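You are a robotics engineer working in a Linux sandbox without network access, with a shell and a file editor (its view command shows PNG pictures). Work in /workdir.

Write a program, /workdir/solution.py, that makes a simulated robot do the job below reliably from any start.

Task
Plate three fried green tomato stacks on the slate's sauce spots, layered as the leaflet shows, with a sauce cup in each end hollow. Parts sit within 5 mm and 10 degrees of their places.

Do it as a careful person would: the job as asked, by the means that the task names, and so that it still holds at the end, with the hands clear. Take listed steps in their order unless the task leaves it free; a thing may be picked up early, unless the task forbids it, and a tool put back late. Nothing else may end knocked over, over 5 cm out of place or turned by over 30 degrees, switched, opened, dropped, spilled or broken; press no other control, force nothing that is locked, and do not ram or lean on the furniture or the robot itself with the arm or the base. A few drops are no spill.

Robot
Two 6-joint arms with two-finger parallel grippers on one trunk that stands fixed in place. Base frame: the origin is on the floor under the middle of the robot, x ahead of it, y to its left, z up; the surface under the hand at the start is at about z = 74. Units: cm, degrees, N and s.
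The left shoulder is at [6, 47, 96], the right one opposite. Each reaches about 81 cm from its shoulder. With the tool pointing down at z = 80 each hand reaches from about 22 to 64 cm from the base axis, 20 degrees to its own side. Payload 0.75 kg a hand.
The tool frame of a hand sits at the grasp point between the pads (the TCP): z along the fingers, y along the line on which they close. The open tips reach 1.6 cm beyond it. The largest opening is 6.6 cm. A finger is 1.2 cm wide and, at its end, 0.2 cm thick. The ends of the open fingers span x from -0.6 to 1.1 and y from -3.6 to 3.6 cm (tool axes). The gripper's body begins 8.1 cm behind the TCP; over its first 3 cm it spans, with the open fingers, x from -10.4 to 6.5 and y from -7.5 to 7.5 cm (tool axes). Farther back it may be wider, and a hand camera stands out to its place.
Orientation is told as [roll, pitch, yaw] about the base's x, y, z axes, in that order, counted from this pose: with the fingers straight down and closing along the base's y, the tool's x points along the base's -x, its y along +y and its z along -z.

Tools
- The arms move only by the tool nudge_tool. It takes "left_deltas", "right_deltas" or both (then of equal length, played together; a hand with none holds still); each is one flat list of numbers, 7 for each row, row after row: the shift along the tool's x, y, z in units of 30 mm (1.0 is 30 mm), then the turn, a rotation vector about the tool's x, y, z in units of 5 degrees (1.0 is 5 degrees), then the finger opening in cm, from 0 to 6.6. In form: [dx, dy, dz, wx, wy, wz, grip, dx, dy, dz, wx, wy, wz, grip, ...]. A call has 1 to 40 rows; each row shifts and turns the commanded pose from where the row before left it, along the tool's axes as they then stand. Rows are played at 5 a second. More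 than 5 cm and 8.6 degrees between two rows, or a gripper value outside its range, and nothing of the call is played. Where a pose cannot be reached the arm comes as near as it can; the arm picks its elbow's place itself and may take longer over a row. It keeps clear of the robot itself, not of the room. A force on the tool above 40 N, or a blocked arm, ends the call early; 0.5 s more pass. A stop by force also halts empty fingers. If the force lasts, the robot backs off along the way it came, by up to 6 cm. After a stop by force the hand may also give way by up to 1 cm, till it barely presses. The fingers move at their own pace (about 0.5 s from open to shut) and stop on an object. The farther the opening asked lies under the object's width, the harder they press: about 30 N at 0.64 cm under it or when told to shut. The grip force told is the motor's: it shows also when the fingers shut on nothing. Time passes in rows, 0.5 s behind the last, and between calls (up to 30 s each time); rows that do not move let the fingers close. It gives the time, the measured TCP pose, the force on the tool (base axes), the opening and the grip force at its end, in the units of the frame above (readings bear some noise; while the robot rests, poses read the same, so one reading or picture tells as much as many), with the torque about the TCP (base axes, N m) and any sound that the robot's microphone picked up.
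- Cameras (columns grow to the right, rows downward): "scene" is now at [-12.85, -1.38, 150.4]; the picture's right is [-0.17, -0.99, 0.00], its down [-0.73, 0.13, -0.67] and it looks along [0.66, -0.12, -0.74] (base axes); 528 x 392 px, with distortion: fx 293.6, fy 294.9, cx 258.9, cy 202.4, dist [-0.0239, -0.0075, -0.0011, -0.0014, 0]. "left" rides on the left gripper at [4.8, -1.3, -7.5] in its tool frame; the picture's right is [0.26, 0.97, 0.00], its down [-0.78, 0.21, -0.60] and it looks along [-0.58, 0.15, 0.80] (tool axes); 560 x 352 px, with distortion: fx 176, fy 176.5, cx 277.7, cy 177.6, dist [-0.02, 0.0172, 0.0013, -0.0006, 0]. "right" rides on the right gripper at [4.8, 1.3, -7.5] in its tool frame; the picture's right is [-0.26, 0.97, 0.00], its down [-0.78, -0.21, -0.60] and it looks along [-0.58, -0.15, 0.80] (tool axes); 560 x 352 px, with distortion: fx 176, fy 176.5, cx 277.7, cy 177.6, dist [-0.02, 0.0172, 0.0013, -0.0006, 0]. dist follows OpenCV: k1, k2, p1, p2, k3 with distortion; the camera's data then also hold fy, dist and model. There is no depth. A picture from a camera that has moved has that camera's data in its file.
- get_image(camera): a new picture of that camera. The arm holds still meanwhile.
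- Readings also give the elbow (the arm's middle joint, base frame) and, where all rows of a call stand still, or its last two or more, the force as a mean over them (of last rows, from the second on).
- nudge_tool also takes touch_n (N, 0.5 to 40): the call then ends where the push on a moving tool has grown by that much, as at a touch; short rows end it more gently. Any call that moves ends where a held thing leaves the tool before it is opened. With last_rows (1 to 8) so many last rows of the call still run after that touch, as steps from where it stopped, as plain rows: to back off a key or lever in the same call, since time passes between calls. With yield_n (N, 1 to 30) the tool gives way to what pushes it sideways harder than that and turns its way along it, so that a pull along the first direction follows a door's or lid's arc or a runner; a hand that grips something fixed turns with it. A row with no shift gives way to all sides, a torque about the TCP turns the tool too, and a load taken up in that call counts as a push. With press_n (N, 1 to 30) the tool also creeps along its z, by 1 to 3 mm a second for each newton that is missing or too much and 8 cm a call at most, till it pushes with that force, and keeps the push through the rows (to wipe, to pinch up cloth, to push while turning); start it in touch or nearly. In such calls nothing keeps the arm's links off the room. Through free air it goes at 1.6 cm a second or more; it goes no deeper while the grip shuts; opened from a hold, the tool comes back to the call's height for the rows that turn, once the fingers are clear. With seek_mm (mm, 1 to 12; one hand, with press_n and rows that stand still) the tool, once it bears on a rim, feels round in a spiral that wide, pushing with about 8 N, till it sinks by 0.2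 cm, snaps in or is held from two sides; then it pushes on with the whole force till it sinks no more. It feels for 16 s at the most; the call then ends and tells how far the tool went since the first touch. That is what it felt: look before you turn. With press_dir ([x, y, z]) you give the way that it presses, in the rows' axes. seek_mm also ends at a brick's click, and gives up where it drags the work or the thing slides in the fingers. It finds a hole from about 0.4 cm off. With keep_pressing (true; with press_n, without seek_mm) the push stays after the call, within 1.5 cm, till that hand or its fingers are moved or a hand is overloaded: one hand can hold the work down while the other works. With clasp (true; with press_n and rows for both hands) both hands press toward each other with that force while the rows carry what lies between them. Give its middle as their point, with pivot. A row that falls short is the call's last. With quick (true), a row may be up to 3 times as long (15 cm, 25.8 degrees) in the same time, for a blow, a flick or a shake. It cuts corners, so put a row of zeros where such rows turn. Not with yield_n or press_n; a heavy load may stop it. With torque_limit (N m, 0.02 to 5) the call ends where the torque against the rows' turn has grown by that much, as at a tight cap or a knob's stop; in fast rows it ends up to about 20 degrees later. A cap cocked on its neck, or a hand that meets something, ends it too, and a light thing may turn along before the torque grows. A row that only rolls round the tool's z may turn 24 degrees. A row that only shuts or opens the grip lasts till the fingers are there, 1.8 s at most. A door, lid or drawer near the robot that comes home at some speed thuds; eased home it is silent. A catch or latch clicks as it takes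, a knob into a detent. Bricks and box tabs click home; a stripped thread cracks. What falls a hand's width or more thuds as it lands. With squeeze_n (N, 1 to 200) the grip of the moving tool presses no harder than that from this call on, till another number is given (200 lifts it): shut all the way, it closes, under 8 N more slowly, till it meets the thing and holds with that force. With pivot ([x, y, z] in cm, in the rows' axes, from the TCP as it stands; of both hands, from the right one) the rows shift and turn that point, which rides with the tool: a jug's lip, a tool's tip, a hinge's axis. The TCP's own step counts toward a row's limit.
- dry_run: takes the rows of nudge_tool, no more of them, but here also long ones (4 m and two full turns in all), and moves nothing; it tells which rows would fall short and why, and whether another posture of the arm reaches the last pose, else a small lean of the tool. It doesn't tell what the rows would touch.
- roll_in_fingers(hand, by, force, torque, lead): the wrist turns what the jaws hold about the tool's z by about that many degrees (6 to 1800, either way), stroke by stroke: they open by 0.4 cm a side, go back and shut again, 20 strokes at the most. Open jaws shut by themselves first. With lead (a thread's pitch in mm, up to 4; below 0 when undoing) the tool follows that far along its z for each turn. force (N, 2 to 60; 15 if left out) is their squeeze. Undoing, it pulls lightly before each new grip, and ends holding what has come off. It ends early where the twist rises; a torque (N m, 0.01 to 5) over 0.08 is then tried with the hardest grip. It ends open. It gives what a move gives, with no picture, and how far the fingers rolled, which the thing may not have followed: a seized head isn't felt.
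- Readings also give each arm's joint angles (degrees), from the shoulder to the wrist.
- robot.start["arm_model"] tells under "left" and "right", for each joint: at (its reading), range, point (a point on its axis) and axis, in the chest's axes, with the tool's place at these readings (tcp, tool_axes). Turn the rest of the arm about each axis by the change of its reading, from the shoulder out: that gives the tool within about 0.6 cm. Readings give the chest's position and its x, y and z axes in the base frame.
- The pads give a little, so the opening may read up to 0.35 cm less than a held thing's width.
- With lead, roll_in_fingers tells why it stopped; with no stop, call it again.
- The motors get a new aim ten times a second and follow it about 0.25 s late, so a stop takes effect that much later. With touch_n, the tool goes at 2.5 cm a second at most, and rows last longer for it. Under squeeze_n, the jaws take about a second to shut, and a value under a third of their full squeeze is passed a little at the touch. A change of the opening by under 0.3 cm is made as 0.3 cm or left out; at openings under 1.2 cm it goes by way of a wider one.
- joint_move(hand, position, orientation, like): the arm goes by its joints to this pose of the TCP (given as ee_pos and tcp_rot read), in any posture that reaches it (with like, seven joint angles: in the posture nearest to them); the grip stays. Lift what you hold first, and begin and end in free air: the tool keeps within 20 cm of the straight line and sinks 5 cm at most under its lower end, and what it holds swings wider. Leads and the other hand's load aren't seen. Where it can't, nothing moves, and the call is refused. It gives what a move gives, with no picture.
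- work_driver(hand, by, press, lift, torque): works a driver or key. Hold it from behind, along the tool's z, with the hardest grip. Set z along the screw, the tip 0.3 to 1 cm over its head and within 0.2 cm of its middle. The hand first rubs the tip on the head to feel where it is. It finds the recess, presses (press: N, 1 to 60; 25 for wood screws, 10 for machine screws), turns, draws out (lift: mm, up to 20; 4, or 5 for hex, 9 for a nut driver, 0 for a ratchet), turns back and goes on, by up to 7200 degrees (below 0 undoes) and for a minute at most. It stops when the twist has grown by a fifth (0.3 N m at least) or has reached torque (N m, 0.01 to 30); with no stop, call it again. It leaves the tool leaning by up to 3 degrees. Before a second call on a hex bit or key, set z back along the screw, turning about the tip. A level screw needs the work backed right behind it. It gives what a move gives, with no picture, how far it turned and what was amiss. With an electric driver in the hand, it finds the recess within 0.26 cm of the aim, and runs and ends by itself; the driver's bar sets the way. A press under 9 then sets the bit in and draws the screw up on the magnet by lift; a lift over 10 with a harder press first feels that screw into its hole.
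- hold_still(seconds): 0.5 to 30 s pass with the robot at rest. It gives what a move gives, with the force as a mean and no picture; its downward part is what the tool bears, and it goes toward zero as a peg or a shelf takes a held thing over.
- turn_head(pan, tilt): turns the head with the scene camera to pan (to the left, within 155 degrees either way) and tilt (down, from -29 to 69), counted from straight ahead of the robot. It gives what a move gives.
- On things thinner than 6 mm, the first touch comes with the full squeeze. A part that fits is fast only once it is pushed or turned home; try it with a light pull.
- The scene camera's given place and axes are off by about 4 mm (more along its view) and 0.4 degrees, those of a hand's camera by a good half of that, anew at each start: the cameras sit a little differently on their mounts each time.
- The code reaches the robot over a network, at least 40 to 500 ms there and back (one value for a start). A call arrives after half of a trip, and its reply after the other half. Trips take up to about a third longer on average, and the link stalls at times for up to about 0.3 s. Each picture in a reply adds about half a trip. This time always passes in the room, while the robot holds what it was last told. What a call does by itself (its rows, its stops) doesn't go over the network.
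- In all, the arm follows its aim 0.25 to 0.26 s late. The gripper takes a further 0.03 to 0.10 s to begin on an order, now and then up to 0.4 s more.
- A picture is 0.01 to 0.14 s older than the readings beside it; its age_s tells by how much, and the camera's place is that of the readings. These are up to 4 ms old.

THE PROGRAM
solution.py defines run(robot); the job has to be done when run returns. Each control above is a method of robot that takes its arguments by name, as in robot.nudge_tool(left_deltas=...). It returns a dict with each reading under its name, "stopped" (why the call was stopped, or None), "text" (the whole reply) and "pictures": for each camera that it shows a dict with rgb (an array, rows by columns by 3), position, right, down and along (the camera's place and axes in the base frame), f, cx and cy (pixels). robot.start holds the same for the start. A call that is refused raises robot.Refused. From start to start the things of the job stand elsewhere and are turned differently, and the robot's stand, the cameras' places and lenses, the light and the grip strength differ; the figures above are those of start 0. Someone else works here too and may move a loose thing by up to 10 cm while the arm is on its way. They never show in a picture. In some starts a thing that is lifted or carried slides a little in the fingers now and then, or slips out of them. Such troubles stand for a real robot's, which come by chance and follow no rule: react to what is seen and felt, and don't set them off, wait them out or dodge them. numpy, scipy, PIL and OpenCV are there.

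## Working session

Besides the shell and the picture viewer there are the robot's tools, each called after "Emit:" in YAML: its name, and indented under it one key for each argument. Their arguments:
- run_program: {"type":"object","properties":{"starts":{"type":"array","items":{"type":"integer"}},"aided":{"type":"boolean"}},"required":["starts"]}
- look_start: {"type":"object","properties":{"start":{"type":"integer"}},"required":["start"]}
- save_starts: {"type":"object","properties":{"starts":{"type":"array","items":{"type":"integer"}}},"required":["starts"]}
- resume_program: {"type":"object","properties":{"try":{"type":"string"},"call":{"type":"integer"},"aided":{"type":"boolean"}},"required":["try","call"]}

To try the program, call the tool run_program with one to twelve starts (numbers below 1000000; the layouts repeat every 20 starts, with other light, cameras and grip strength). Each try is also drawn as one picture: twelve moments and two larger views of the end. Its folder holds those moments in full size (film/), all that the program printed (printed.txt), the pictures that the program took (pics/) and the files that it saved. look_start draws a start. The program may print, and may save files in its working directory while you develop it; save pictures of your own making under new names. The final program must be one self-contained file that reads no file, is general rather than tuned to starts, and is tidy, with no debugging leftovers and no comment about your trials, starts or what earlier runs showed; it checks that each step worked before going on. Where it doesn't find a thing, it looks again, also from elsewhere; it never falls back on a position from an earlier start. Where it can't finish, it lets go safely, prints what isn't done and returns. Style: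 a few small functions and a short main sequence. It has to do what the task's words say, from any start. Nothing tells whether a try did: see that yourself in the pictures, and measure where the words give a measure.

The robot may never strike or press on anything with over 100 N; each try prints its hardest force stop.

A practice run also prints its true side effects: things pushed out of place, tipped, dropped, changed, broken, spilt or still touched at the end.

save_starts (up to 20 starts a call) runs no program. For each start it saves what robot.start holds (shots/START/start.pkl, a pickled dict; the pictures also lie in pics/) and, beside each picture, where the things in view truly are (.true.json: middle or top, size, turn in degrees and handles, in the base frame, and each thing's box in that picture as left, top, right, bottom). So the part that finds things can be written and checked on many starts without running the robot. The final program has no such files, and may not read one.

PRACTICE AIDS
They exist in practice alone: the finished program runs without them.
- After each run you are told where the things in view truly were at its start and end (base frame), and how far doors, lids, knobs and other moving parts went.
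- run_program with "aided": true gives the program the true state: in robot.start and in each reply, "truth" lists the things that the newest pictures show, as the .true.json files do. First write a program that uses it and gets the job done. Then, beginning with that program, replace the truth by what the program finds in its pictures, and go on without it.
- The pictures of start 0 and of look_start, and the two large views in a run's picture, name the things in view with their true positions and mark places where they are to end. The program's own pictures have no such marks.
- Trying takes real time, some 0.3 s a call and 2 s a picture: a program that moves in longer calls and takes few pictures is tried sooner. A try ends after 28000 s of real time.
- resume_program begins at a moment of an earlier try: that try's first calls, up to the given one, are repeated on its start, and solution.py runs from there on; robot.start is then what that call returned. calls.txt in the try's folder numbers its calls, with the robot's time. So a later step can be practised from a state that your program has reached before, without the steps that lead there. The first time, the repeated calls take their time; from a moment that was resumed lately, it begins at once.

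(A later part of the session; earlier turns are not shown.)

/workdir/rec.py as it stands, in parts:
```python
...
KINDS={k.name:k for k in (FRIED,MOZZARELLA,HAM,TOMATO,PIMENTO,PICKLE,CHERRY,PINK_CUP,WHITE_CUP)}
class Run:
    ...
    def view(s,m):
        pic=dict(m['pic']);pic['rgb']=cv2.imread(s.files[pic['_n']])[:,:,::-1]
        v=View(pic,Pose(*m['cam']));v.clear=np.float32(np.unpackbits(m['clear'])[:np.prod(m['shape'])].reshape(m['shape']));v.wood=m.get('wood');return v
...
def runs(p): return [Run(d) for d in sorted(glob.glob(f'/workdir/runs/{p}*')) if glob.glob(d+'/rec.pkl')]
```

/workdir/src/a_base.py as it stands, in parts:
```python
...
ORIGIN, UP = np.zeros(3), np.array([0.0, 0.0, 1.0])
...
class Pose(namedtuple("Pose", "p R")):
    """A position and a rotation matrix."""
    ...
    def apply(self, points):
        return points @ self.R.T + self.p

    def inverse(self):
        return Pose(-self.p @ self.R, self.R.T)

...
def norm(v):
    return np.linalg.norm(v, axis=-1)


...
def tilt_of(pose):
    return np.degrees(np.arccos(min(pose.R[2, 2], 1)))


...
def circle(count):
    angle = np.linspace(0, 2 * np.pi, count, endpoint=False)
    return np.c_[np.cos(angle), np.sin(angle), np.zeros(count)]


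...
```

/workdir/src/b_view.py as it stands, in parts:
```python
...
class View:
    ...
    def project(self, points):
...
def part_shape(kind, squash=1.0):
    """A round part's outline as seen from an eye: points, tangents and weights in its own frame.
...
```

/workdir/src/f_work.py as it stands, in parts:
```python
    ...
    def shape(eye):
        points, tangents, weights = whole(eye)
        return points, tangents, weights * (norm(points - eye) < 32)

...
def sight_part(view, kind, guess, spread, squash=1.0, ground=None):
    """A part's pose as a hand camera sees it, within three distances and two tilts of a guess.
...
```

```bash
cd /workdir && cat src/f_work.py src/z_dev.py
```

```text
# ---------------------------------------------------------------- sighting with the hand cameras

def sight_slate(arm, table, view, tops, span=1.5, yaws=(0,)):
    """Correct the hand's pose by where its camera sees the slate, with piles of these heights."""
    whole, pivot = slate_shape(tops), table.slate.inverse().apply(arm.pose.p)

    def shape(eye):
        points, tangents, weights = whole(eye)
        return points, tangents, weights * (norm(points - eye) < 32)

    starts = [(score, [*shift, *yaw * UP]) for yaw in np.radians(yaws) for score, shift in
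              search(view, shape, turned(table.slate, pivot, yaw * UP), lattice((span, span, 0), 0.25), 2.0)]
    seen, support = fit(view, shape, table.slate, pivot, (1, 1, 0.6, 2, 2, 4), (10, 8, 6, 4, 3, 2, 2), max(starts)[1])
    if support < 0.75:
        raise Setback("the slate is not where it was")
    arm.correct(table.slate @ seen.inverse() @ arm.pose)
    view.camera = arm.pose @ arm.mount


def colour_match(view, kind, pose, shifts):
    """For each shift of a part, how well its top shows the right colour; some of it may be under a sheen."""
    face = kind.radius * np.vstack([0.35 * circle(8), 0.65 * circle(8)]) + 0.95 * kind.height * UP
    pixels = view.within(pose).project(face + shifts[:, None])
    return np.sort(colour_shares(sample(view.rgb, pixels), view.wood, 0.8)[kind.colour])[:, 6:].mean(1)


def unrest(kind, pose, ground):
    """How far a part would sink into the least height of the ground, or float over its greatest."""
    foot = pose.apply(kind.foot * circle(12))
    foot = foot[np.argsort(foot[:, 2])]
    least, greatest = (heights[cell_of(foot)] - foot[:, 2] for heights in ground)
    return max(least.max() - 0.3, 0) + max(-greatest[:6].max() - 0.6, -greatest[6:].max() - 0.6, 0)


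def sight_part(view, kind, guess, spread, squash=1.0, ground=None):
    """A part's pose as a hand camera sees it, within three distances and two tilts of a guess.

    With maps of the ground, only poses that rest on it count.
    """
    shape, top, step = part_shape(kind, squash), kind.height * UP, 0.15 if spread[0] < 4 else 0.3
    across, least_match = lattice((*spread[:2], 0), step), 0.6 * (spread[0] > 1)
    across = across[colour_match(view, kind, guess, across) >= least_match / 3]
    rays = top + across - view.within(guess).camera.p
    shifts = (across + lattice(spread[2:3], step)[:, None] * rays / abs(rays[:, 2:])).reshape(-1, 3)
    if ground:
        bases = guess.apply(shifts)
        least, greatest = (heights[cell_of(bases)] - bases[:, 2] for heights in ground)
        shifts = shifts[(least < 0.6) & (greatest > -2)]
    starts, options = [], []
    for tilt in np.radians(lattice((*spread[3:], 0), 15)) if len(shifts) else ():
        found = search(view, shape, turned(guess, top, tilt), shifts @ turn(tilt), 10 * step, 4)
        starts += [(score - 0.1 * norm(tilt), [*turn(tilt) @ shift, *tilt]) for score, shift in found]
    for start in [start for _, start in sorted(starts)[::-1][:12]] + [np.zeros(6)] * (not ground):
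        pose, support = fit(view, shape, guess, top, (*spread, 0.01), (4, 3, 2, 2, 2), start)
        support -= 0.1 + 0.3 * unrest(kind, pose, ground) if ground else 0
        if support > 0.55 and colour_match(view, kind, pose, ORIGIN[None])[0] >= least_match:
            options.append((support - 0.08 * norm(guess.inverse().apply(pose.p) / spread[:3]) - 0.003 * tilt_of(pose), pose))
    if not options:
        raise Setback(f"the {kind.name} is not where it was expected")
    return max(options, key=itemgetter(0))[1]


def sight_lying(view, kind, guess, span, depth):
    """The pose of a part that lies free; one that looks nearly level is level."""
    slack = 1.5 if tilt_of(guess) < 1 else 20
    return levelled(kind, sight_part(view, kind, guess, (span, span, depth, slack, slack)))


def levelled(kind, pose):
    if 2 * kind.radius * np.radians(tilt_of(pose)) > 0.6:
        return pose
    return Pose(pose.apply(kind.height * UP) - kind.height * UP, swing(pose.R[:, 2], UP) @ pose.R)


def sight_load(arm, view):
    """Check that the part is still held and mask it. Returns how it now sits in the fingers.

    The outline tells little of the distance from the camera, so that is drawn toward what it was at the grip.
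    """
    kind, gripped = arm.load.kind, arm.pose @ arm.load.pose
    if arm.opening < 1.4 * kind.radius:
        raise Setback(f"the {kind.name} is not in the fingers")
    squash = 1 if kind in CUPS else min((arm.opening + 0.08) / (2 * kind.radius), 1)
    seen = sight_part(view, kind, gripped, (0.9, 0.1, 0.6, 1, 3), squash)
    view.cover(seen.apply(part_corners(kind)))
    ray = unit(seen.apply(kind.height * UP) - view.camera.p)
    away = mismatch(seen, gripped, kind.height * UP)[:3] @ ray
    return arm.pose.inverse() @ seen.shifted(-np.clip(0.5 * away, -0.15, 0.15) * ray)


def overlook(arms, table, point):
    """Bring the hand that does it best over a point, to look at it from above."""
    site = Site(table, Part(FRIED, upright(point + 8 * UP)))
    holds = [nominal_hold(FRIED, lean) for lean in LEANS[1:]]
    _, pose, arm, hold = min(((*site.best_pose(arm, hold), arm, hold) for arm in arms for hold in holds), key=itemgetter(0))
    if pose is None:
        raise Setback("no hand gets there for a look")
    arm.follow(route(arm, table, pose @ hold.inverse(), 4))
    return arm


def calibrate(arm, table):
    """Find how the hand lies off its readings and how its camera sees colours, over the slate's nearer end."""
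    overlook([arm], table, min((table.seat(place) for place in (1, 3)), key=lambda p: norm(p - arm.shoulder)))
    view = arm.look()
    sight_slate(arm, table, view, table.tops(), 3, range(-9, 10, 3))
    wood = table.bare & (from_above(view, view.clear, TABLE) > 0.9) & (norm((GRID - view.camera.p)[..., :2]) < 28)
    arm.wood = SHADE * wood_colour(from_above(view, view.rgb, TABLE)[wood])
    park(arm, table)


def hunt(arms, table, kind, point):
    """Search with a hand camera round a point for a part that may lie on anything, at any tilt.

    Returns a list with the part, which then stands in the map too, or an empty one.
    """
    least = ndimage.minimum_filter(table.heights(table.loose), 5) + 99 * (table.relief > TABLE + 2)
    ground, near = (least, ndimage.maximum_filter(table.heights(), 5)), least[(distance_from([point]) < 8) & (least < TABLE + 9)]
    low, high, tilt = near.min() - 0.5, near.max() + 1.8, 1 if kind is CHERRY else 45
    guess = upright(np.r_[point[:2], (low + high) / 2])
    arm = overlook(arms, table, guess.p + 3 * UP)
    try:
        pose = levelled(kind, sight_part(arm.look(), kind, guess, (8, 8, (high - low) / 2, tilt, tilt), ground=ground))
    except Setback:
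        table.empty_spots.append(Part(kind, guess))
        return []
    finally:
        park(arm, table)
    table.loose = [part for part in table.loose if part.kind is not kind or norm((part.pose.p - pose.p)[:2]) > 2.5]
    table.loose.append(Part(kind, pose))
    return table.loose[-1:]


# ---------------------------------------------------------------- taking and placing

LET_GO = 0.1  # Height over its seat at which a part is released.


def park(arm, table):
    """Take the empty hand to its own side, out of the head camera's view."""
    rest = upright(arm.shoulder * [5, 1.2, 1]) @ nominal_hold(FRIED, 0).inverse()
    if norm(arm.pose.p - rest.p) > 4 or arm.command is None:
        if arm.command is not None:
            arm.follow(route(arm, table, rest, 3))
        arm.jump(rest)


def pick(arm, table, kind, pose, hold):
    """Close in on a part by sight, grip it gently and lift it."""
    def hand_over(height):
        return pose @ upright(height * UP) @ hold.inverse()

    clear = kind.height - kind.tips
    arm.grip = open_for(kind)
    arm.follow(route(arm, table, hand_over(clear + 4), 3))
    pose = sight_lying(arm.look(), kind, pose, 2.5, 0.6)
    for _ in range(3):
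        arm.go(hand_over(clear + 0.8))
        pose = sight_lying(arm.look(), kind, pose, 0.9, 0.3)
        if norm(hand_over(clear + 0.8).p - arm.pose.p) < 0.9:
            break
    arm.trim(hand_over(clear + 0.5), hold.p, 0.15, 0.3, 0.6)
    arm.go(hand_over(0.1), 0.7)
    arm.trim(hand_over(0), hold.p, 0.2, 0.15, 0.2, 2)
    held = arm.pose.inverse() @ pose
    if norm(held.p - hold.p) > 0.6 * clear:
        raise Setback(f"the fingers do not get round the {kind.name}")
    arm.load = Part(kind, Pose(held.p * [1, 0, 1], hold.R))
    arm.set_grip(0, squeeze_n=kind.squeeze)
    arm.go(arm.pose.shifted((clear + 1.5) * UP))
    sight_load(arm, arm.look())


def let_go(arm):
    kind, arm.load = arm.load.kind, None
    arm.set_grip(open_for(kind))
    arm.go(arm.pose.shifted((kind.height - kind.tips + 1.5) * UP))


def set_down(arm, table, seat):
    """Lay the held part on a free spot of the table."""
    kind, hold = arm.load
    arm.follow(route(arm, table, seat.shifted(2 * UP) @ hold.inverse(), 1.8))
    goal = seat.shifted(LET_GO * UP) @ hold.inverse()
    arm.go(goal, 0.7)
    arm.trim(goal, hold.p, 0.8, 0.3, 0.1, 2)
    let_go(arm)
    table.relays.append(seat.p)
    table.last_seen[kind] = [part.pose.p for part in table.loose if part.kind is kind] + [seat.p]


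def put(arm, table, seat):
    """Carry the held part over its seat on the slate, lower it by sight and let go."""
    arm.follow(route(arm, table, seat.shifted(2.2 * UP) @ arm.load.pose.inverse(), 1.8))
    for slack in np.linspace(0.13, 0.3, 8):
        view = arm.look()
        hold = sight_load(arm, view)
        sight_slate(arm, table, view, table.tops())
        goal, miss = seat.shifted(LET_GO * UP) @ hold.inverse(), arm.pose.apply(hold.p) - seat.p
        if norm(miss[:2]) < slack and miss[2] < LET_GO + slack:
            return let_go(arm)
        if norm(miss[:2]) > 0.6 or miss[2] > 1.3:
            arm.go(goal.shifted(0.6 * UP))
        else:
            arm.trim(goal.shifted(0.35 * UP), hold.p, 0.7 * slack, 0.25, 0.5)
            arm.trim(goal, hold.p, 0.8 * slack, 0.15, 0.12, 3)
    raise Setback(f"the {arm.load.kind.name} does not get to its place")


def check(arm, table, kind, seat, place):
    """The pose of the part just placed."""
    view = arm.look()
    sight_slate(arm, table, view, table.tops() + kind.height * np.eye(len(PLACES))[place])
    return sight_lying(view, kind, seat, 0.9, 0.15)


def carry_out(move, table):
    """Move a part; on the slate, take it up again till it sits well."""
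    arm, kind, pose = move.arm, move.part.kind, move.grip
    table.loose = [part for part in table.loose if part is not move.part]
    for tolerance in (0.27, 0.33, 0.4):
        pick(arm, table, kind, pose, move.hold)
        table.lost = Part(kind, move.seat)
        if move.place is None:
            return set_down(arm, table, move.seat)
        put(arm, table, move.seat)
        pose = check(arm, table, kind, move.seat, move.place)
        miss = pose.p - move.seat.p
        if norm(miss[:2]) < tolerance and miss[2] < tolerance / 2 and tilt_of(pose) < 1:
            return table.piles[move.place].append(kind)
    raise Setback(f"the {kind.name} does not stay in its place")


def set_aside(arm, table):
    """Free a hand that still holds a part after a setback."""
    seats = [spot.best_pose(arm, arm.load.pose) for spot in free_spots(table, table.lost, [arm])]
    cost, seat = min(seats + [(np.inf, None)], key=itemgetter(0))
    if cost == np.inf:
        raise Setback(f"there is no room to lay the {arm.load.kind.name} down")
    set_down(arm, table, seat)
    table.lost = Part(table.lost.kind, seat)


def withdraw(arm, table):
    """From wherever a step left the hand: up, rid of what it holds, and out of the way."""
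    if arm.load:
        table.lost = Part(arm.load.kind, arm.pose @ arm.load.pose)
    above = arm.pose.shifted([max(29 - arm.pose.p[0], 0), 0, 2.5])
    if arm.load or above.p[2] < 92:
        rise = arm.jump if arm.command is None else arm.go
        rise(above)
    if arm.load:
        arm.set_grip(0)
        if arm.opening > 0.5:
            set_aside(arm, table)
    arm.load, arm.grip = None, WIDEST
    park(arm, table)


def next_place(table):
    """The place to fill next: within the leaflet's current step, the one farthest from the supply."""
    todo = [item for item in next(filter(None, table.steps_left())) if not table.lost or item[1] is table.lost.kind]
    side = 1 if todo[0][1] in (FRIED, *CUPS) else -1
    return min(todo, key=lambda item: side * table.seat(item[0])[1])


def find(arms, table, kind, place):
    """The parts of a kind to choose from: one that went astray first, then those on the map.

    Where a grip has failed, a hand camera has a closer look.
    """
    def failures(part):
        return sum(norm((part.pose.p - grip.p)[:2]) < 2.5 for grip in table.failed_grips)

    mapped = [part for part in table.loose if part.kind is kind]
    mapped = [part for part in mapped if part.pose.p[2] > TABLE + 1] or mapped
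    parts = [part for part in hunt(arms, table, kind, table.lost.pose.p) if failures(part) < 3] if table.lost else []
    table.lost = parts[0] if parts else None
    parts = parts or [part for part in mapped if not failures(part)]
    for spot in [*(part.pose.p for part in mapped), table.seat(place), *table.last_seen.get(kind, [])[::400],
                 *table.slate.apply(PLACES[1:4])]:
        parts = parts or hunt(arms, table, kind, spot)
    if not parts:
        raise Setback(f"no {kind.name} is to be found")
    return parts


def advance(table, arms):
    """Look at the table and take the job one move further."""
    table.look()
    for arm in arms:
        if arm.wood is None:
            calibrate(arm, table)
    place, kind = next_place(table)
    move = plan(table, arms, find(arms, table, kind, place), place)
    try:
        carry_out(move, table)
    except Setback:
        table.failed_grips.append(move.grip)
        raise
    table.lost, table.failed_grips = None, []


def run(robot):
    table, arms = Table(robot), [Arm(robot, "left"), Arm(robot, "right")]
    robot.turn_head(pan=0, tilt=50)
    fruitless = 0
    while fruitless < 15:
        missing = table.missing()
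        try:
            for arm in arms:
                withdraw(arm, table)
            if not missing or fruitless >= 12:
                break
            advance(table, arms)
        except (Setback, robot.Refused) as setback:
            print("Setback:", setback)
        fruitless = fruitless + 1 if table.missing() == missing else 0
    print("Not done:" if table.missing() else "Done.", *(f"{kind.name} at place {place};" for place, kind in table.missing()))


# ================= development logging =================
import pickle as _pk, traceback as _tb, time as _time, os as _os
np.set_printoptions(precision=2, suppress=True, linewidth=220)
_L = open('dev.txt', 'w'); _REC = []; _S = dict(n=0, t=0, truth=None, view=None, pic=0)
def _log(*a): print(f"[{_S['n']} {_S['t']:.0f}]", *a, file=_L, flush=True)
_FAKE = 0; _RNG = np.random.default_rng()
class _Robot:
    def __init__(s, r): s._r = r; s.start = r.start; s.Refused = r.Refused
    def fake(s, f, kw):
        key = [k for k in kw if 'deltas' in k][0]; rows = np.reshape(kw[key], (-1, 7)).copy(); w = _S.get(key, 0)
        if not (len(rows) > 10 and rows[0, 6] == 0 and w > 1 and _RNG.random() < _FAKE):
            r = f(**kw); _S[key] = r[key[:-6] + 'width']; return r
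        k = _RNG.integers(2, len(rows) - 2); rows = rows[:k + 2]; rows[k:, 6] = min(w + 0.9, 6.6)
        f(**{key: rows.ravel().tolist()}); r = f(**{key: [0.0] * 21}); _S['n'] += 1; _S[key] = 0
        _log('TEXT FAKE DROP at', r[key[:-6] + 'ee_pos'], 'w', r[key[:-6] + 'width'])
        return dict(r, stopped='fake')
    def __getattr__(s, k):
        f = getattr(s._r, k)
        def g(**kw):
            _S['n'] += 1
            r = s.fake(f, kw) if k == 'nudge_tool' else f(**kw); _S['t'] = r.get('time_s', _S['t'])
            if r.get('truth'): _S['truth'] = r['truth']
            if k == 'get_image':
                _S['pic'] += 1
                for p in r['pictures'].values(): p['_n'] = _S['n']
                _REC.append(dict(what='pic', n=_S['n'], k=_S['pic']))
            if r.get('stopped') or 'short' in r['text'] or 'sound' in r['text'] or 'thud' in r['text']: _log('TEXT', k, r.get('stopped'), {k: v for k, v in r.items() if 'sound' in k or 'reach' in k or 'heard' in k})
            return r
        return g
def _meta(v): return dict(pic={k: x for k, x in v.picture.items() if k != 'rgb'}, cam=tuple(v.camera), clear=np.packbits(v.clear > .5), shape=v.clear.shape, wood=v.wood)
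_fit = fit
def fit(view, shape, guess, pivot, spread, reaches, start=(0, 0, 0, 0, 0, 0)):
    pose, sup = _fit(view, shape, guess, pivot, spread, reaches, start)
    _S['sup'] = sup
    X, T, w = shape(pose.inverse().apply(view.camera.p)); X = pose.apply(X)
    d = dict(what='draw', n=view.picture.get('_n'), uv=view.project(X[w > 0]).astype(np.float32), sup=sup)
    if _S.get('fits') is None: _REC.append(d)
    else: _S['fits'].append((pose, sup, d))
    return pose, sup
def _tilt(R): return np.degrees(R[:2, 2])
def _true(kind, p):
    T = [t for t in _S['truth'] or [] if kind.name.split()[0] in t['name']]
    if not T: return ''
    t = min(T, key=lambda t: norm(t['centre'][:2] - p[:2])); return f"true {t['centre'][:2]} z{t['foot_top_z'][0]} tilt{t['tilt']}"
_sp = sight_part
def sight_part(view, kind, guess, spread, *a, **k):
    rec = dict(what='part', view=_meta(view), kind=kind.name, pose=tuple(guess), spread=spread, a=a, k={x: np.float32(y) for x, y in k.items()}, truth=_S['truth']); _REC.append(rec); _S['fits'] = []
    try: r = _sp(view, kind, guess, spread, *a, **k)
    except Setback: _log('   part FAIL', kind.name, guess.p, 'sup', np.array([f[1] for f in _S['fits']]), _true(kind, guess.p)); _REC.extend(f[2] for f in _S['fits'][-1:]); raise
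    finally: fits, _S['fits'] = _S['fits'], None
    rec['out'] = tuple(r); _, _S['sup'], d = [f for f in fits if f[0] is r][0]; _REC.append(d)
    _log('   part', kind.name[:6], r.p, 'd_mm', np.round((r.p - guess.p) * 10, 1), 'tilt', np.round(_tilt(r.R), 1), 'sup', round(_S['sup'], 2), _true(kind, r.p))
    return r
_ss = sight_slate
def sight_slate(arm, table, view, *a, **k):
    rec = dict(what='slate', view=_meta(view), slate=tuple(table.slate), tops=table.tops(), hand=tuple(arm.pose), a=a, k=k, q=arm.angles); _REC.append(rec)
    o = arm.pose
    try: r = _ss(arm, table, view, *a, **k)
    finally: rec['out'] = tuple(arm.pose); _log('   slate d_mm', np.round(mismatch(arm.pose, o, ORIGIN) * [10, 10, 10, 57, 57, 57], 1), 'errors', np.round(arm.errors, 1), 'sup', round(_S['sup'], 2))
    return r
_sl = sight_load
def sight_load(arm, view):
    r = _S['hold'] = _sl(arm, view); d = arm.load.pose.inverse() @ r; _log('   load', 'SLID' * int(norm(d.p) > .35 or tilt_of(d) > 6), np.round(d.p * 10, 1), 'axis', np.round(np.degrees(d.R[:2, 2]), 1), 'w', arm.opening); return r
_trim = Arm.trim
def _t(self, goal, point, *a):
    n = _S['n']; e0 = (self.pose.apply(point) - goal.apply(point)) * 10; _trim(self, goal, point, *a)
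    if _S['n'] > n: _log('   trim', np.round(e0, 1), '->', np.round((self.pose.apply(point) - goal.apply(point)) * 10, 1), 'calls', _S['n'] - n)
Arm.trim = _t
_drive = Arm.drive
def _d(self, targets):
    q0, c0, f0 = self.angles, self.command.copy(), self.friction.copy(); _drive(self, targets)
    _REC.append(dict(what='drive', arm=self.name, n=_S['n'], q0=q0, c0=c0, f0=f0, targets=np.array(targets), q=self.angles, c=self.command.copy(), load=bool(self.load)))
Arm.drive = _d
_sg = Arm.set_grip
def _g(self, opening, **k):
    p = self.pose.p; _sg(self, opening, **k); _log('   grip', round(opening, 1), '->', self.opening, 'moved', np.round((self.pose.p - p) * 10, 1))
Arm.set_grip = _g
_lg = let_go
def let_go(arm):
    _S['before'] = arm.pose @ _S['hold']; _S['w'] = arm.opening; _S['R'] = arm.pose.R; return _lg(arm)
_co = carry_out
def _ang(R): return round(np.degrees(np.arctan2(R[1, 0], R[0, 0])))
def carry_out(move, table):
    _log('MOVE', move.part.kind.name, move.arm.name, move.part.pose.p, '->', move.place, move.seat.p, 'lean', round(np.degrees(np.arcsin(norm(move.hold.R[:2, 2])))), 'yaws', _ang(move.grip.R), _ang(move.seat.R), 'cost', round(move.cost, 1))
    return _co(move, table)
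_ck = check
def check(arm, table, kind, pose, place):
    r = _ck(arm, table, kind, pose, place); e = table.slate.inverse().apply(r.p)[:2] - PLACES[place, :2]; tr = ''
    T = [t for t in _S['truth'] or [] if kind.name.split()[0] in t['name']]; sl = [t for t in _S['truth'] or [] if 'slate' in t['name']]
    if T and sl:
        t = min(T, key=lambda t: norm(np.r_[t['centre'][:2], t['foot_top_z'][0]] - r.p)); tr = ((np.array(t['centre']) - sl[0]['centre']) @ about(2, sl[0]['yaw']) - PLACES[place])[:2] * 10
    seat = table.seat(place); y = _S['R'][:, 1] * [1, 1, 0]; B = np.array([np.cross(y, UP), y, UP]) * 10; f = lambda v: np.round(B @ v, 1)
    _log('CHECK', kind.name[:6], place, arm.name[0], 'lean', round(np.degrees(np.arcsin(norm(_S['R'][:2, 2])))), 'w', _S['w'], 'held', f(_S['before'].p - seat), 'end', f(r.p - seat), 'err', round(norm(e) * 10, 1), 'true', round(norm(tr), 1) if len(tr) else ''); return r
_hunt = hunt
def hunt(arms, table, kind, point):
    r = _hunt(arms, table, kind, point); _log('HUNT', kind.name, point, '->', *[(p.pose.p, round(tilt_of(p.pose))) for p in r]); return r
_look = Table.look
def _lk(self):
    _look(self); _log('LOOK', len(self.loose), 'of', len(self.missing()), 'slate', self.slate.p)
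    _REC.append(dict(what='look', n=_S['n'], loose=[(p.kind.name, p.pose.p) for p in self.loose], slate=tuple(self.slate), piles=[[k.name for k in p] for p in self.piles], truth=_S['truth']))
Table.look = _lk
_si = Setback.__init__
def _sinit(self, *a): _si(self, *a); _log('SETBACK', *a)
Setback.__init__ = _sinit
_run = run
def run(robot):
    try: _run(_Robot(robot))
    except Exception: _log(_tb.format_exc()); print(_tb.format_exc()[-600:])
    finally: _pk.dump(_REC, open('rec.pkl', 'wb'))
```

```bash
cd /workdir && for f in ed.py rep.py rec.py r1.py r2.py cm.py lib.py hd.py p2.py ov.py dent.py; do echo "=== $f"; cat $f; done; nproc; ls runs | tail -30
```

```text
=== ed.py
def sub(p,pairs):
    p='/workdir/src/'+p;s=open(p).read()
    for a,b in pairs:
        if isinstance(a,tuple):
            i=s.index(a[0]);j=s.index(a[1],i) if a[1] else len(s);s=s[:i]+b+s[j:]
        else:
            assert a in s,(p,a);s=s.replace(a,b)
    open(p,'w').write(s)
=== rep.py
import sys,glob,re
for d in sorted(glob.glob(f'runs/{sys.argv[1]}*'),key=lambda d:int(d.split('start')[1])):
    L=open(d+'/dev.txt').read().split('\n');C=[l for l in L if 'CHECK' in l]
    err=[float(l.split(' err ')[1].split()[0]) for l in C];tr=[float(l.split('true')[1]) for l in C if l.split('true')[1].strip()]
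    print(d,'checks',len(C),'max err',max(err+[0]),'max true',max(tr+[0]),'moves',sum('MOVE' in l for l in L),'max cost',max(float(l.split('cost')[1]) for l in L if 'MOVE' in l))
    ev=[l for l in L if re.search('SETBACK|HUNT|SLID|FAIL|Traceback|TEXT (?!.*left the)',l) or 'LOOK' in l and l.split()[3]!=l.split()[5] or 'CHECK' in l and float(l.split(' err ')[1].split()[0])>2.6]
    for l in ev[:int(sys.argv[2]) if len(sys.argv)>2 else 9]: print('    ',re.sub(' +',' ',l)[:150])
=== rec.py
from lib import *
import glob
KINDS={k.name:k for k in (FRIED,MOZZARELLA,HAM,TOMATO,PIMENTO,PICKLE,CHERRY,PINK_CUP,WHITE_CUP)}
class Run:
    def __init__(s,d):
        s.d=d;s.R=pickle.load(open(d+'/rec.pkl','rb'))
        F=[x for x in sorted(glob.glob(f'{d}/pics/*.png'),key=lambda x:int(x.split('/')[-1].split('_')[0])) if '/000_' not in x]
        s.files={r['n']:F[r['k']-1] for r in s.R if r['what']=='pic' and r['k']<=len(F)}
        for a,b in []:
            if a['what']=='part' and 'out' in b: a['out']=b['out']
        s.log=open(d+'/dev.txt').read().split('\n')
    def view(s,m):
        pic=dict(m['pic']);pic['rgb']=cv2.imread(s.files[pic['_n']])[:,:,::-1]
        v=View(pic,Pose(*m['cam']));v.clear=np.float32(np.unpackbits(m['clear'])[:np.prod(m['shape'])].reshape(m['shape']));v.wood=m.get('wood');return v
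    def arm(s,n): return s.files[n].split('_')[-1][:-4]
def runs(p): return [Run(d) for d in sorted(glob.glob(f'/workdir/runs/{p}*')) if glob.glob(d+'/rec.pkl')]
=== r1.py
from rec import *
from collections import defaultdict
D=defaultdict(list);t0=time.time();N=0
for run in runs(sys.argv[1]):
    for r in run.R:
        if r['what']=='part':
            v=run.view(r['view']);k=KINDS[r['kind']];n=r['view']['pic']['_n'];N+=1
            try:p=sight_part(v,k,Pose(*r['pose']),r['spread'],*r['a'],**r['k'])
            except Setback:print(run.d[-2:],n,k.name,'FAIL','out' in r);continue
            if 'out' not in r or norm(p.p-r['out'][0])>.2:print(run.d[-2:],n,k.name,bool(r['a']),p.p-r['pose'][0],r['out'][0]-r['pose'][0] if 'out' in r else None)
print(N,(time.time()-t0)/N)
=== r2.py
from rec import *
from multiprocessing import Pool
def one(a):
    run,r=a;v=run.view(r['view']);k=KINDS[r['kind']];n=r['view']['pic']['_n'];sp=(8,8,*r['spread'][2:]);t0=time.time()
    g=r['k']['ground'] if '020' in run.d else ndimage.minimum_filter(r['k']['ground'],5)
    lk=[q for q in run.R if q['what']=='look' and q['n']<=n][-1];h=np.where(g>170,g-99,g);h=ndimage.maximum_filter(h,5)
    for nm,b in lk['loose']: h=np.maximum(h,(norm((GRID-b)[...,:2])<KINDS[nm].radius)*(b[2]+KINDS[nm].height))
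    g=(g,ndimage.maximum_filter(h,5))
    try:p=levelled(k,sight_part(v,k,Pose(*r['pose']),sp,ground=g))
    except Setback:p=None
    o=levelled(k,Pose(*r['out'])) if 'out' in r else None
    if not r['truth']: return run.d[-2:],n,k.name[:6],p and (p.p.round(1),round(tilt_of(p))),o and (o.p.round(1),round(tilt_of(o))),0
    sl=[q for q in run.R if q['what']=='look' and q['n']<=n and q.get('truth')][-1];ts=[t for t in sl['truth'] if 'slate' in t['name']][0];off=sl['slate'][0][:2]-ts['centre'][:2]
    T=[t for t in r['truth']+sl['truth'] if k.name.split()[0] in t['name']]
    def f(p):
        if p is None:return None
        if not T:return '?'
        t=min(T,key=lambda t:norm(np.r_[t['centre'][:2]+off,t['centre'][2]]-p.apply(k.height/2*UP)));e=p.apply(k.height/2*UP)-np.r_[t['centre'][:2]+off,t['centre'][2]]
        return round(float(norm(e[:2])),1),round(float(e[2]),1),round(tilt_of(p)),t['tilt']
    return run.d[-2:],n,k.name[:6],f(p),f(o),round(time.time()-t0,1)
J=[]
for run in runs(sys.argv[1]):
    J+=[(run,r) for r in run.R if r['what']=='part' and r['k']]
R=Pool(2).map(one,J,1)
ok=lambda f:f and f!='?' and len(f)==4 and f[0]<1.2 and abs(f[1])<.6 and abs(f[2]-f[3])<9
print(len(R),'new ok',sum(bool(ok(r[3])) for r in R),'old ok',sum(bool(ok(r[4])) for r in R),'time',np.mean([r[5] for r in R]),max(r[5] for r in R))
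for r in R:
    if not ok(r[3]) and (r[3] or r[4]):print(*r[:5])
=== cm.py
from rec import *
import collections
D=collections.defaultdict(list)
for r in runs('020')+runs('015')+runs('016'):
    for p in r.R:
        if p['what']!='part' or 'out' not in p or not 1<p['spread'][0]<3: continue
        v=r.view(p['view']);kind=KINDS[p['kind']];pose=Pose(*p['out'])
        face=kind.radius*np.vstack([0.35*circle(8),0.65*circle(8)])+0.95*kind.height*UP
        rgb=sample(v.rgb,v.within(pose).project(face));s=np.sort(colour_shares(rgb,v.wood)[kind.colour]);g=np.sort(colour_gaps(rgb,v.wood)[kind.colour])
        D[kind.name].append((s[8:].mean(),s[6:].mean(),s[8],g[:8].mean()))
for k,v in D.items():
    v=np.array(v);print(k[:8],len(v),'top8',np.percentile(v[:,0],[0,3,10]),'top10',np.percentile(v[:,1],[0,3,10]),'med',np.percentile(v[:,2],[0,3,10]),'gap',np.percentile(v[:,3],[50,90,97,100]))
=== lib.py
import glob as _g
exec(''.join(open(f).read() for f in sorted(_g.glob('/workdir/src/[a-y]_*.py'))))
import pickle,json,time,sys
np.set_printoptions(precision=2,suppress=True,linewidth=200)
class Fake:
    def __init__(s,pic): s.pic=pic
    def get_image(s,camera): return {'pictures':{'scene':s.pic}}
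def drawmap(t,pic,s=1):
    v=View(pic,camera_pose(pic));im=np.uint8(from_above(v,v.rgb,75.3)[:,:,::-1]).copy()
    h=cv2.applyColorMap(np.uint8(np.clip((t.heights()-74)*50,0,255)),cv2.COLORMAP_JET);h[t.bare&(t.heights()==74)]=255
    for p in t.loose:
        c=cell_of(p.pose.p);cv2.circle(im,(int(c[1]),int(c[0])),int(p.kind.radius/CELL)+2,(0,0,0),1)
    return cv2.resize(np.hstack([im[::-1,::-1],h[::-1,::-1]]),None,fx=s,fy=s)
DBG=[]
=== hd.py
from rec import *
NAMES={'fried':FRIED,'mozzarella':MOZZARELLA,'ham':HAM,'red':TOMATO,'pimento':PIMENTO,'pickle':PICKLE,'yellow':CHERRY,'pink':PINK_CUP,'white':WHITE_CUP}
def seqs(prefixes):
    for pre in prefixes:
      for run in runs(pre):
        S=[]
        for r in run.R:
            if r['what']=='look' and r.get('truth'):
                f=run.files[r['n']];pic=json.load(open(f[:-4]+'.json'));pic['rgb']=cv2.imread(f)[:,:,::-1]
                S.append((r,pic))
        yield run.d.split('/')[-1],S
if __name__=='__main__':
    n,S=next(seqs(['015_start4']));r,pic=S[0];print({k:v for k,v in pic.items() if k!='rgb'});print(len(r['truth']),r['truth'][1],[t['name'] for t in r['truth']])
=== p2.py
from hd import *
run=runs('016_start17')[0];r=[r for r in run.R if r['what']=='look'][-1]
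f=run.files[r['n']];pic=json.load(open(f[:-4]+'.json'));pic['rgb']=cv2.imread(f)[:,:,::-1]
t=Table(Fake(pic));t.piles=[[KINDS[k] for k in p] for p in r['piles']];t.look()
class R: start=pickle.load(open('shots/17/start.pkl','rb'))
arms=[Arm(R,'left'),Arm(R,'right')]
parts=[p for p in t.loose if p.kind is PICKLE];print([p.pose.p for p in parts],r['loose'])
src=[Site(t,p) for p in parts];tg=Site(t,Part(PICKLE,upright(t.seat(3))))
print([best_move(a,src,tg,3).cost for a in arms])
for s in free_spots(t,PICKLE,arms): print(s.part.pose.p,[(round(best_move(a,src,s,None).cost,1),round(best_move(a,[s],tg,3).cost,1)) for a in arms])
cv2.imwrite('v/z.png',drawmap(t,pic,1.6))
=== ov.py
# overlay sheet: python3 ov.py run "[call numbers]" cols scale [crop]
import pickle,sys,cv2,glob,numpy as np
run=glob.glob(f'runs/{sys.argv[1]}*')[0];ns=eval(sys.argv[2]);cols=int(sys.argv[3]);s=float(sys.argv[4]);crop=eval(sys.argv[5]) if len(sys.argv)>5 else (0,352,0,560)
R=pickle.load(open(run+'/rec.pkl','rb')) if glob.glob(run+'/rec.pkl') else [];ims=[]
for n in ns:
    k=[r['k'] for r in R if r['what']=='pic' and r['n']==n]
    if not k:continue
    f=[x for x in sorted(glob.glob(f'{run}/pics/*.png'),key=lambda x:int(x.split('/')[-1].split('_')[0])) if '/000_' not in x][k[0]-1:]
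    im=cv2.resize(cv2.imread(f[0]),None,fx=s,fy=s,interpolation=cv2.INTER_CUBIC)
    for k,r in enumerate([r for r in R if r['what']=='draw' and r['n']==n]):
        for u in r['uv']:
            if abs(u).max()<2000:cv2.circle(im,tuple(np.int32(((u+.5)*s-.5)*16)),12,[(0,255,0),(255,255,0),(255,0,255)][k%3],-1,cv2.LINE_AA,4)
    im=im[int(crop[0]*s):int(crop[1]*s),int(crop[2]*s):int(crop[3]*s)].copy();cv2.putText(im,str(n),(5,20),0,.7,(0,255,255),2);ims.append(im)
while len(ims)%cols:ims.append(ims[0]*0)
cv2.imwrite('v/z.png',np.vstack([np.hstack(ims[k:k+cols]) for k in range(0,len(ims),cols)]))
=== dent.py
from rec import *
import sys,re
def squash_of(view,kind,pose):
    # fit the part's ellipse axes (x and y scale) at a fixed height
    best=[]
    for sq in np.arange(0.78,1.05,0.01):
        shape=part_shape(kind,sq)
        p,sup=fit(view,shape,pose,kind.height*UP,(0.5,0.5,0.3,1,1,0.01),(4,3,2,2,2))
        v=view.within(p);X,T,w=shape(v.camera.p);miss,st,_=v.edges(X,T,2)
        best.append((-(st*np.exp(-0.5*(miss/0.5)**2)).sum(),sq))
    return min(best)[1]
for r in sum((runs(a) for a in sys.argv[1:]),[]):
    out={}
    for l in r.log:
        if 'CHECK' not in l: continue
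        n=int(l[1:].split()[0]);w=float(l.split(' w ')[1].split()[0])
        p=[x for x in r.R if x['what']=='part' and x['view']['pic']['_n']==n and 'out' in x]
        if not p: continue
        p=p[-1];kind=KINDS[p['kind']]
        if kind in CUPS: continue
        sq=squash_of(r.view(p['view']),kind,Pose(*p['out']))
        out.setdefault(kind.name[:4],[]).append(f"{round(100-100*sq)}"+(f"({w})" if kind in (PICKLE,TOMATO) else ''))
    print(r.d.split('/')[-1],*[k+':'+','.join(v) for k,v in out.items()],flush=True)
2
015_start4
015_start6
015_start7
016_start16
016_start17
016_start18
016_start19
016_start22
016_start4
020_start41
020_start45
020_start48
020_start49
020_start53
020_start57
020_start59
020_start87
020_start89
020_start90
021_start53
022_start53
023_start53
024_start53
025_start53
026_start53
027_start53
028_start53
029_start53
030_start53
031_start49
```

```bash
cd /workdir && cat > r1.py <<'E'
from rec import *
from multiprocessing import Pool
def one(a):
    run,r=a;v=run.view(r['view']);k=KINDS[r['kind']];n=r['view']['pic']['_n']
    try:p=sight_part(v,k,Pose(*r['pose']),r['spread'],*r['a'])
    except Setback:return (run.d[-2:],n,k.name,'FAIL','out' in r)
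    if 'out' not in r or norm(p.p-r['out'][0])>.15:return (run.d[-2:],n,k.name,bool(r['a']),p.p-r['pose'][0],round(tilt_of(p)),r['out'][0]-r['pose'][0] if 'out' in r else None)
J=[(run,r) for run in runs(sys.argv[1]) for r in run.R if r['what']=='part' and not r['k']]
t0=time.time()
for x in Pool(2).map(one,J,20):
    if x:print(*x)
print(len(J),time.time()-t0)
E
timeout 570 python3 r1.py 020
```

```text
41 387 cherry tomato half FAIL False
41 479 white sauce cup FAIL False
45 53 fried tomato FAIL False
45 540 pink sauce cup True [ 0.12 -0.26  0.34] 4 [ 0.15 -0.09  0.04]
45 542 pink sauce cup True [-0.09 -0.23  0.36] 3 [ 0.05 -0.13 -0.17]
45 544 pink sauce cup True [-0.07 -0.25  0.34] 3 [ 0.06 -0.13 -0.19]
45 546 pink sauce cup True [-0.07 -0.26  0.33] 3 [ 0.06 -0.12 -0.18]
48 184 red tomato FAIL False
48 194 red tomato FAIL False
48 204 red tomato FAIL False
48 214 red tomato FAIL True
48 225 red tomato FAIL False
48 235 red tomato FAIL False
49 345 pickle FAIL False
53 250 red tomato FAIL False
53 474 white sauce cup True [ 0.08  0.1  -0.13] 1 [-0.02 -0.02  0.02]
59 333 pickle False [ 0.76 -0.62 -0.04] 0 [ 0.88 -0.7  -0.35]
59 436 pink sauce cup FAIL False
87 457 white sauce cup True [ 0.02 -0.01  0.03] 0 [ 0.17 -0.12 -0.56]
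90 503 cherry tomato half FAIL False
1336 58.180692195892334
```

```bash
cd /workdir && cat > nv.py <<'E'
# new-fit overlay: python3 nv.py "[(run,call),...]" cols scale half
from rec import *
ims=[];s=float(sys.argv[3]);half=int(sys.argv[4])
for name,n in eval(sys.argv[1]):
    run=runs(name)[0]
    for r in [r for r in run.R if r['what']=='part' and r['view']['pic']['_n']==n]:
        v=run.view(r['view']);k=KINDS[r['kind']];sq=r['a'][0] if r['a'] else 1
        kw={'ground':tuple(r['k']['ground'])} if r['k'] and np.ndim(r['k']['ground'])==3 else {}
        try:p=sight_part(v,k,Pose(*r['pose']),r['spread'],*r['a'],**kw)
        except Setback:p=None
        im=cv2.resize(np.uint8(v.rgb[:,:,::-1]),None,fx=s,fy=s,interpolation=cv2.INTER_CUBIC)
        for q,col in ((Pose(*r['out']) if 'out' in r else None,(255,0,255)),(p,(0,255,0))):
            if q is None: continue
            X,T,w=part_shape(k,sq)(q.inverse().apply(v.camera.p))
            for u in v.project(q.apply(X)): cv2.circle(im,tuple(np.int32(((u+.5)*s-.5)*16)),16,col,-1,cv2.LINE_AA,4)
        c=np.int32(v.project((p or Pose(*r['pose'])).apply(k.height*UP))*s);h=int(half*s)
        im=np.pad(im,((h,h),(h,h),(0,0)));c=np.clip(c,0,[im.shape[1]-2*h,im.shape[0]-2*h]);im=im[c[1]:c[1]+2*h,c[0]:c[0]+2*h].copy()
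        cv2.putText(im,f'{name[-2:]}:{n}',(5,20),0,.7,(0,255,255),2);ims.append(im)
cols=int(sys.argv[2])
while len(ims)%cols:ims.append(ims[0]*0)
cv2.imwrite('v/z.png',np.vstack([np.hstack(ims[k:k+cols]) for k in range(0,len(ims),cols)]))
E
python3 nv.py "[('020_start45',540),('020_start45',546),('020_start53',474),('020_start87',457),('020_start59',333),('020_start48',214)]" 3 2 115; grep -n -E "^\[(47[0-9]|48[0-9]) " runs/020_start53/dev.txt | cut -c1-170;  grep -n -E "^\[(45[0-9]|46[0-9]) " runs/020_start87/dev.txt | cut -c1-170
```

```text
404:[470 810]    part white  [33.75 48.45 74.33] d_mm [-0.1  0.2 -0.2] tilt [-0.3  0.2] sup 1.0 
405:[472 815]    grip 0 -> 5.3 moved [0.2 0.2 0.1]
406:[474 817]    part white  [33.9  48.47 77.72] d_mm [-0.2 -0.2  0.2] tilt [-0.3  0.1] sup 1.0 
407:[474 817]    load  [-0.2  0.   0.1] axis [-0.2  0.1] w 5.3
408:[477 827]    grip 6.6 -> 6.6 moved [ 0.  -0.1  0.3]
409:[482 837] LOOK 2 of 2 slate [45.42  9.31 74.  ]
410:[482 837] MOVE white sauce cup right [31.85  0.1  74.  ] -> 4 [45.53 -8.49 75.15] lean 0 yaws 55 70 cost 0.0
411:[484 843]    part white  [31.88  0.06 73.86] d_mm [ 0.3 -0.4 -1.4] tilt [-0.1  0.1] sup 1.0 
412:[486 845]    part white  [31.89  0.09 73.86] d_mm [0.1 0.2 0.1] tilt [-0.1  0.1] sup 1.0 
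413:[489 850]    trim [0.8 0.6 7.3] -> [-0.4 -1.1  0.7] calls 3
388:[450 891]    part white  [31.65 54.86 74.27] d_mm [ 0.2  3.7 -1. ] tilt [0.1 0.1] sup 1.0 
389:[452 894]    part white  [31.67 54.77 74.19] d_mm [ 0.2 -0.9 -0.7] tilt [0.1 0.3] sup 1.0 
390:[453 896]    trim [-1.9  0.5  3.2] -> [0.4 0.6 0.5] calls 1
391:[455 901]    grip 0 -> 5.34 moved [0. 0. 0.]
392:[457 903]    part white  [31.91 54.67 76.93] d_mm [ 1.7 -1.2 -5.6] tilt [ 0.9 -1.9] sup 0.93 
393:[457 903]    load SLID [ 0.7  1.  -4.6] axis [ 2. -0.] w 5.34
394:[459 912]    part white  [41.48 -2.63 77.29] d_mm [ 0.7 -0.2  0.1] tilt [-0.4  0.2] sup 0.97 
395:[459 912]    load  [0.6 0.3 0.1] axis [-0.7 -0.1] w 5.34
396:[459 912]    slate d_mm [-0.2  0.1 -0.9  0.1 -0.1 -0. ] errors [ 0.6  0.3 -0.7 -0.1 -0.9 -0.5 -0.7 -0.3 -0.2] sup 0.98
397:[461 914]    part white  [41.5  -2.76 76.07] d_mm [ 0.8 -0.2  0.1] tilt [0.1 0.1] sup 0.96 
398:[461 914]    load  [0.6 0.4 0.2] axis [-0.7 -0.2] w 5.34
399:[461 914]    slate d_mm [ 0.1 -0.1  0.2  0.   0.  -0. ] errors [ 0.6  0.2 -0.7 -0.1 -0.9 -0.5 -0.7 -0.3 -0.2] sup 1.0
400:[462 917]    trim [ 0.  -0.3  8.5] -> [-0.3  0.9 -0.3] calls 1
401:[463 917]    part white  [41.39 -2.61 75.26] d_mm [ 0.2 -0.   0.8] tilt [0.  0.4] sup 0.97 
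402:[463 917]    load  [0.4 0.2 0.6] axis [-0.6 -0.1] w 5.34
403:[463 917]    slate d_mm [ 0. -0. -0. -0. -0.  0.] errors [ 0.6  0.2 -0.7 -0.1 -0.9 -0.5 -0.7 -0.3 -0.2] sup 0.98
404:[464 919]    grip 6.6 -> 6.6 moved [-1.  -0.5  0.3]
405:[466 921]    slate d_mm [-0.3  0.2  0.2 -0.  -0.1  0. ] errors [ 0.6  0.2 -0.7 -0.  -0.9 -0.6 -0.7 -0.3 -0.2] sup 0.99
406:[466 921]    part white  [41.38 -2.61 75.08] d_mm [-1.1  1.2 -0.7] tilt [0. 0.] sup 1.0 
407:[466 921] CHECK white  4 l lean 14 w 5.34 held [-1.3  0.2  0.9] end [-1.7  0.  -0.7] err 1.7 true 
```

View /workdir/v/z.png

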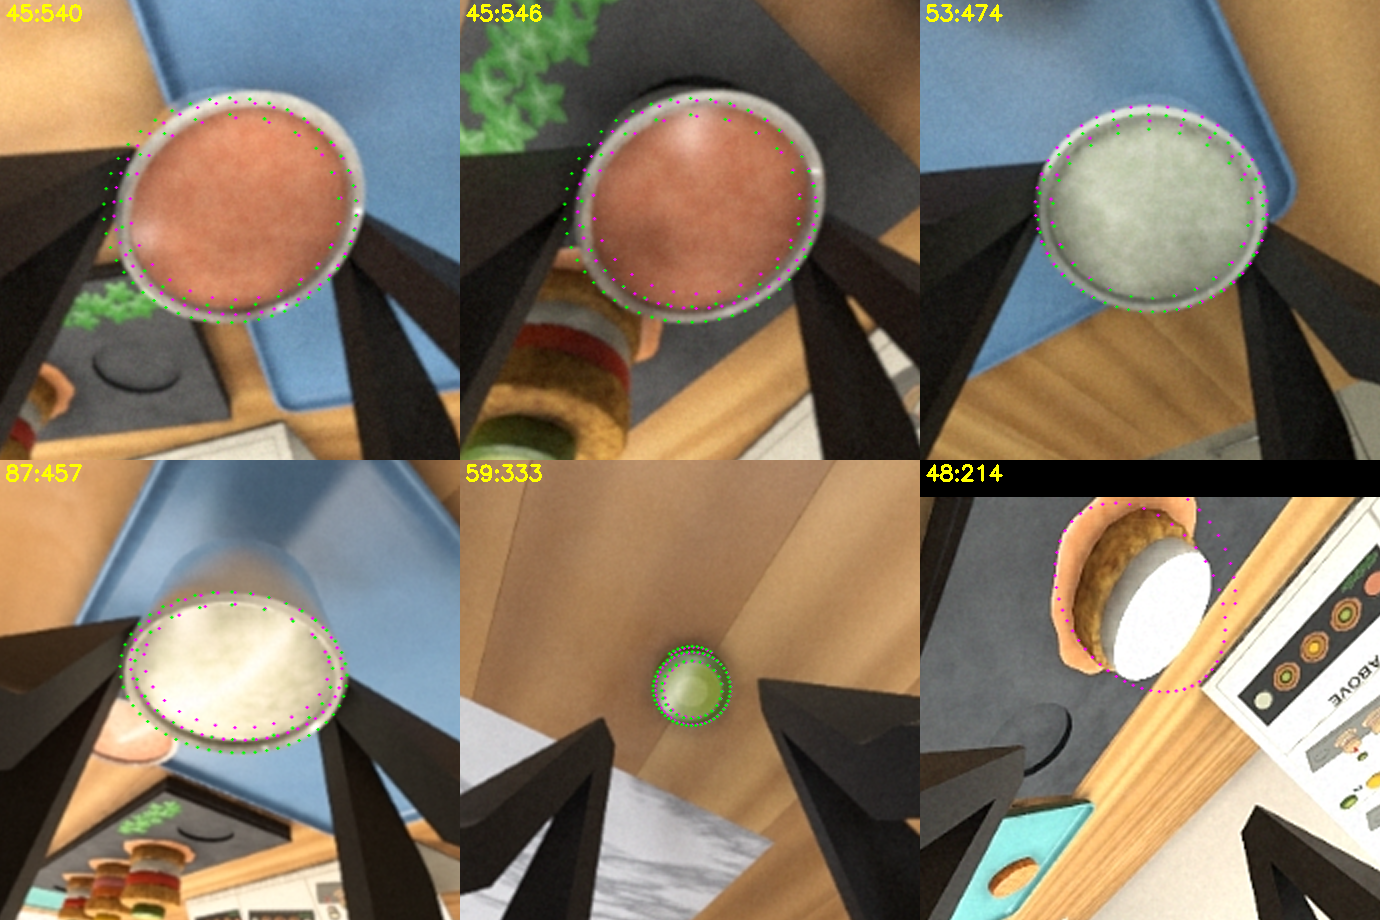

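```bash
cd /workdir && grep -n -E "^\[(5[12345][0-9]) " runs/020_start45/dev.txt | cut -c1-170; python3 nv.py "[('020_start45',n) for n in range(528,552)]" 4 1.5 115
```

```text
428:[511 1069]    part pink s [35.05 30.56 74.36] d_mm [ 2.1  0.9 -0.1] tilt [-0.2  0.1] sup 1.0 
429:[513 1072]    part pink s [35.02 30.58 74.33] d_mm [-0.2  0.2 -0.3] tilt [0.1 0.4] sup 0.98 
430:[515 1077]    trim [-1.2  1.9  5.2] -> [-0.5  0.1  1.2] calls 2
431:[517 1082]    grip 0 -> 5.34 moved [ 1.6 -0.7  0.4]
432:[519 1084]    part pink s [34.96 30.6  77.59] d_mm [-1.3  0.6 -0.9] tilt [-0.3  0.3] sup 0.97 
433:[519 1084]    load  [-1.4 -0.1 -0.9] axis [-0.1  0.1] w 5.34
434:[520 1088] TEXT nudge_tool stopped in row 7 (left hand): the held thing left the tool; the commanded pose is now the measured one {}
435:[520 1088] SETBACK the left arm was stopped: stopped in row 7 (left hand): the held thing left the tool; the commanded pose is now the measured one
436:[524 1099]    grip 6.6 -> 6.6 moved [0.7 0.5 0.2]
437:[528 1106] LOOK 1 of 1 slate [50.33  0.31 74.  ]
438:[530 1110] SETBACK the pink sauce cup is not where it was expected
439:[530 1110]    part FAIL pink sauce cup [46.4  53.6  74.65] sup [0.31 0.35 0.33 0.33 0.21 0.24 0.34 0.61 0.3  0.31 0.29 0.3 ] 
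440:[532 1116] HUNT pink sauce cup [46.4 53.6 74. ] ->
441:[532 1116] MOVE pink sauce cup left [39.92 27.24 74.37] -> 0 [51.12 18.09 75.15] lean 0 yaws -30 -70 cost 0.0
442:[534 1121]    part pink s [39.65 27.15 74.3 ] d_mm [-2.7 -0.9 -0.7] tilt [-0.1  0.3] sup 0.88 
443:[536 1124]    part pink s [39.67 27.15 74.29] d_mm [ 0.3 -0.2 -0.1] tilt [0.1 0.8] sup 0.79 
444:[538 1129]    grip 0 -> 5.52 moved [ 1.  -0.8  0.3]
445:[540 1131]    part pink s [39.9  27.01 77.79] d_mm [ 1.5 -0.9  0.4] tilt [-0.8  0.6] sup 0.62 
446:[540 1131]    load  [ 1.7 -0.1  0.5] axis [-0.9  0. ] w 5.52
447:[542 1136]    part pink s [51.2  17.86 77.46] d_mm [ 0.5 -1.3 -1.7] tilt [0.1 0.1] sup 0.74 
448:[542 1136]    load  [ 0.8 -0.1 -0.8] axis [-0.1  0.1] w 5.52
449:[542 1136]    slate d_mm [-0.8  0.1 -0.3  0.  -0.3 -0. ] errors [ 0.6 -0.2  0.4 -1.4 -1.1  4.1 -0.4  0.6 -0. ] sup 0.94
450:[544 1138]    part pink s [51.09 17.99 75.75] d_mm [ 0.6 -1.3 -1.9] tilt [ 0.2 -0.1] sup 0.79 
451:[544 1138]    load  [ 0.8 -0.  -0.9] axis [-0.1  0.1] w 5.52
452:[544 1138]    slate d_mm [ 0.3 -0.3  0.   0.2  0.2  0.1] errors [ 0.6 -0.2  0.3 -1.4 -0.7  4.  -0.3  0.5 -0.1] sup 1.0
453:[545 1141]    trim [-0.5 -0.6  6. ] -> [ 0.1 -1.1  0.4] calls 1
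454:[546 1141]    part pink s [51.25 17.93 75.27] d_mm [ 0.6 -1.2 -1.8] tilt [-0.4  0.1] sup 0.79 
455:[546 1141]    load  [ 0.8  0.  -0.8] axis [-0.1  0.1] w 5.52
456:[546 1141]    slate d_mm [ 0.   0.  -0.2  0.   0.1  0. ] errors [ 0.6 -0.2  0.3 -1.4 -0.7  4.  -0.2  0.5 -0.1] sup 0.98
457:[547 1143]    grip 6.6 -> 6.6 moved [-1.2  0.2 -0.5]
458:[549 1146]    slate d_mm [ 0.3  0.   0.7 -0.1  0.1 -0. ] errors [ 0.6 -0.2  0.3 -1.6 -0.6  4.1 -0.2  0.5 -0.1] sup 0.99
459:[549 1146]    part pink s [51.06 17.94 75.35] d_mm [-0.6 -1.5  2. ] tilt [-0.   1.6] sup 0.96 
460:[549 1146] CHECK pink s 0 l lean 0 w 5.52 held [1.2 0.5 1.9] end [ 0.3 -0.8  2. ] err 0.9 true 
```

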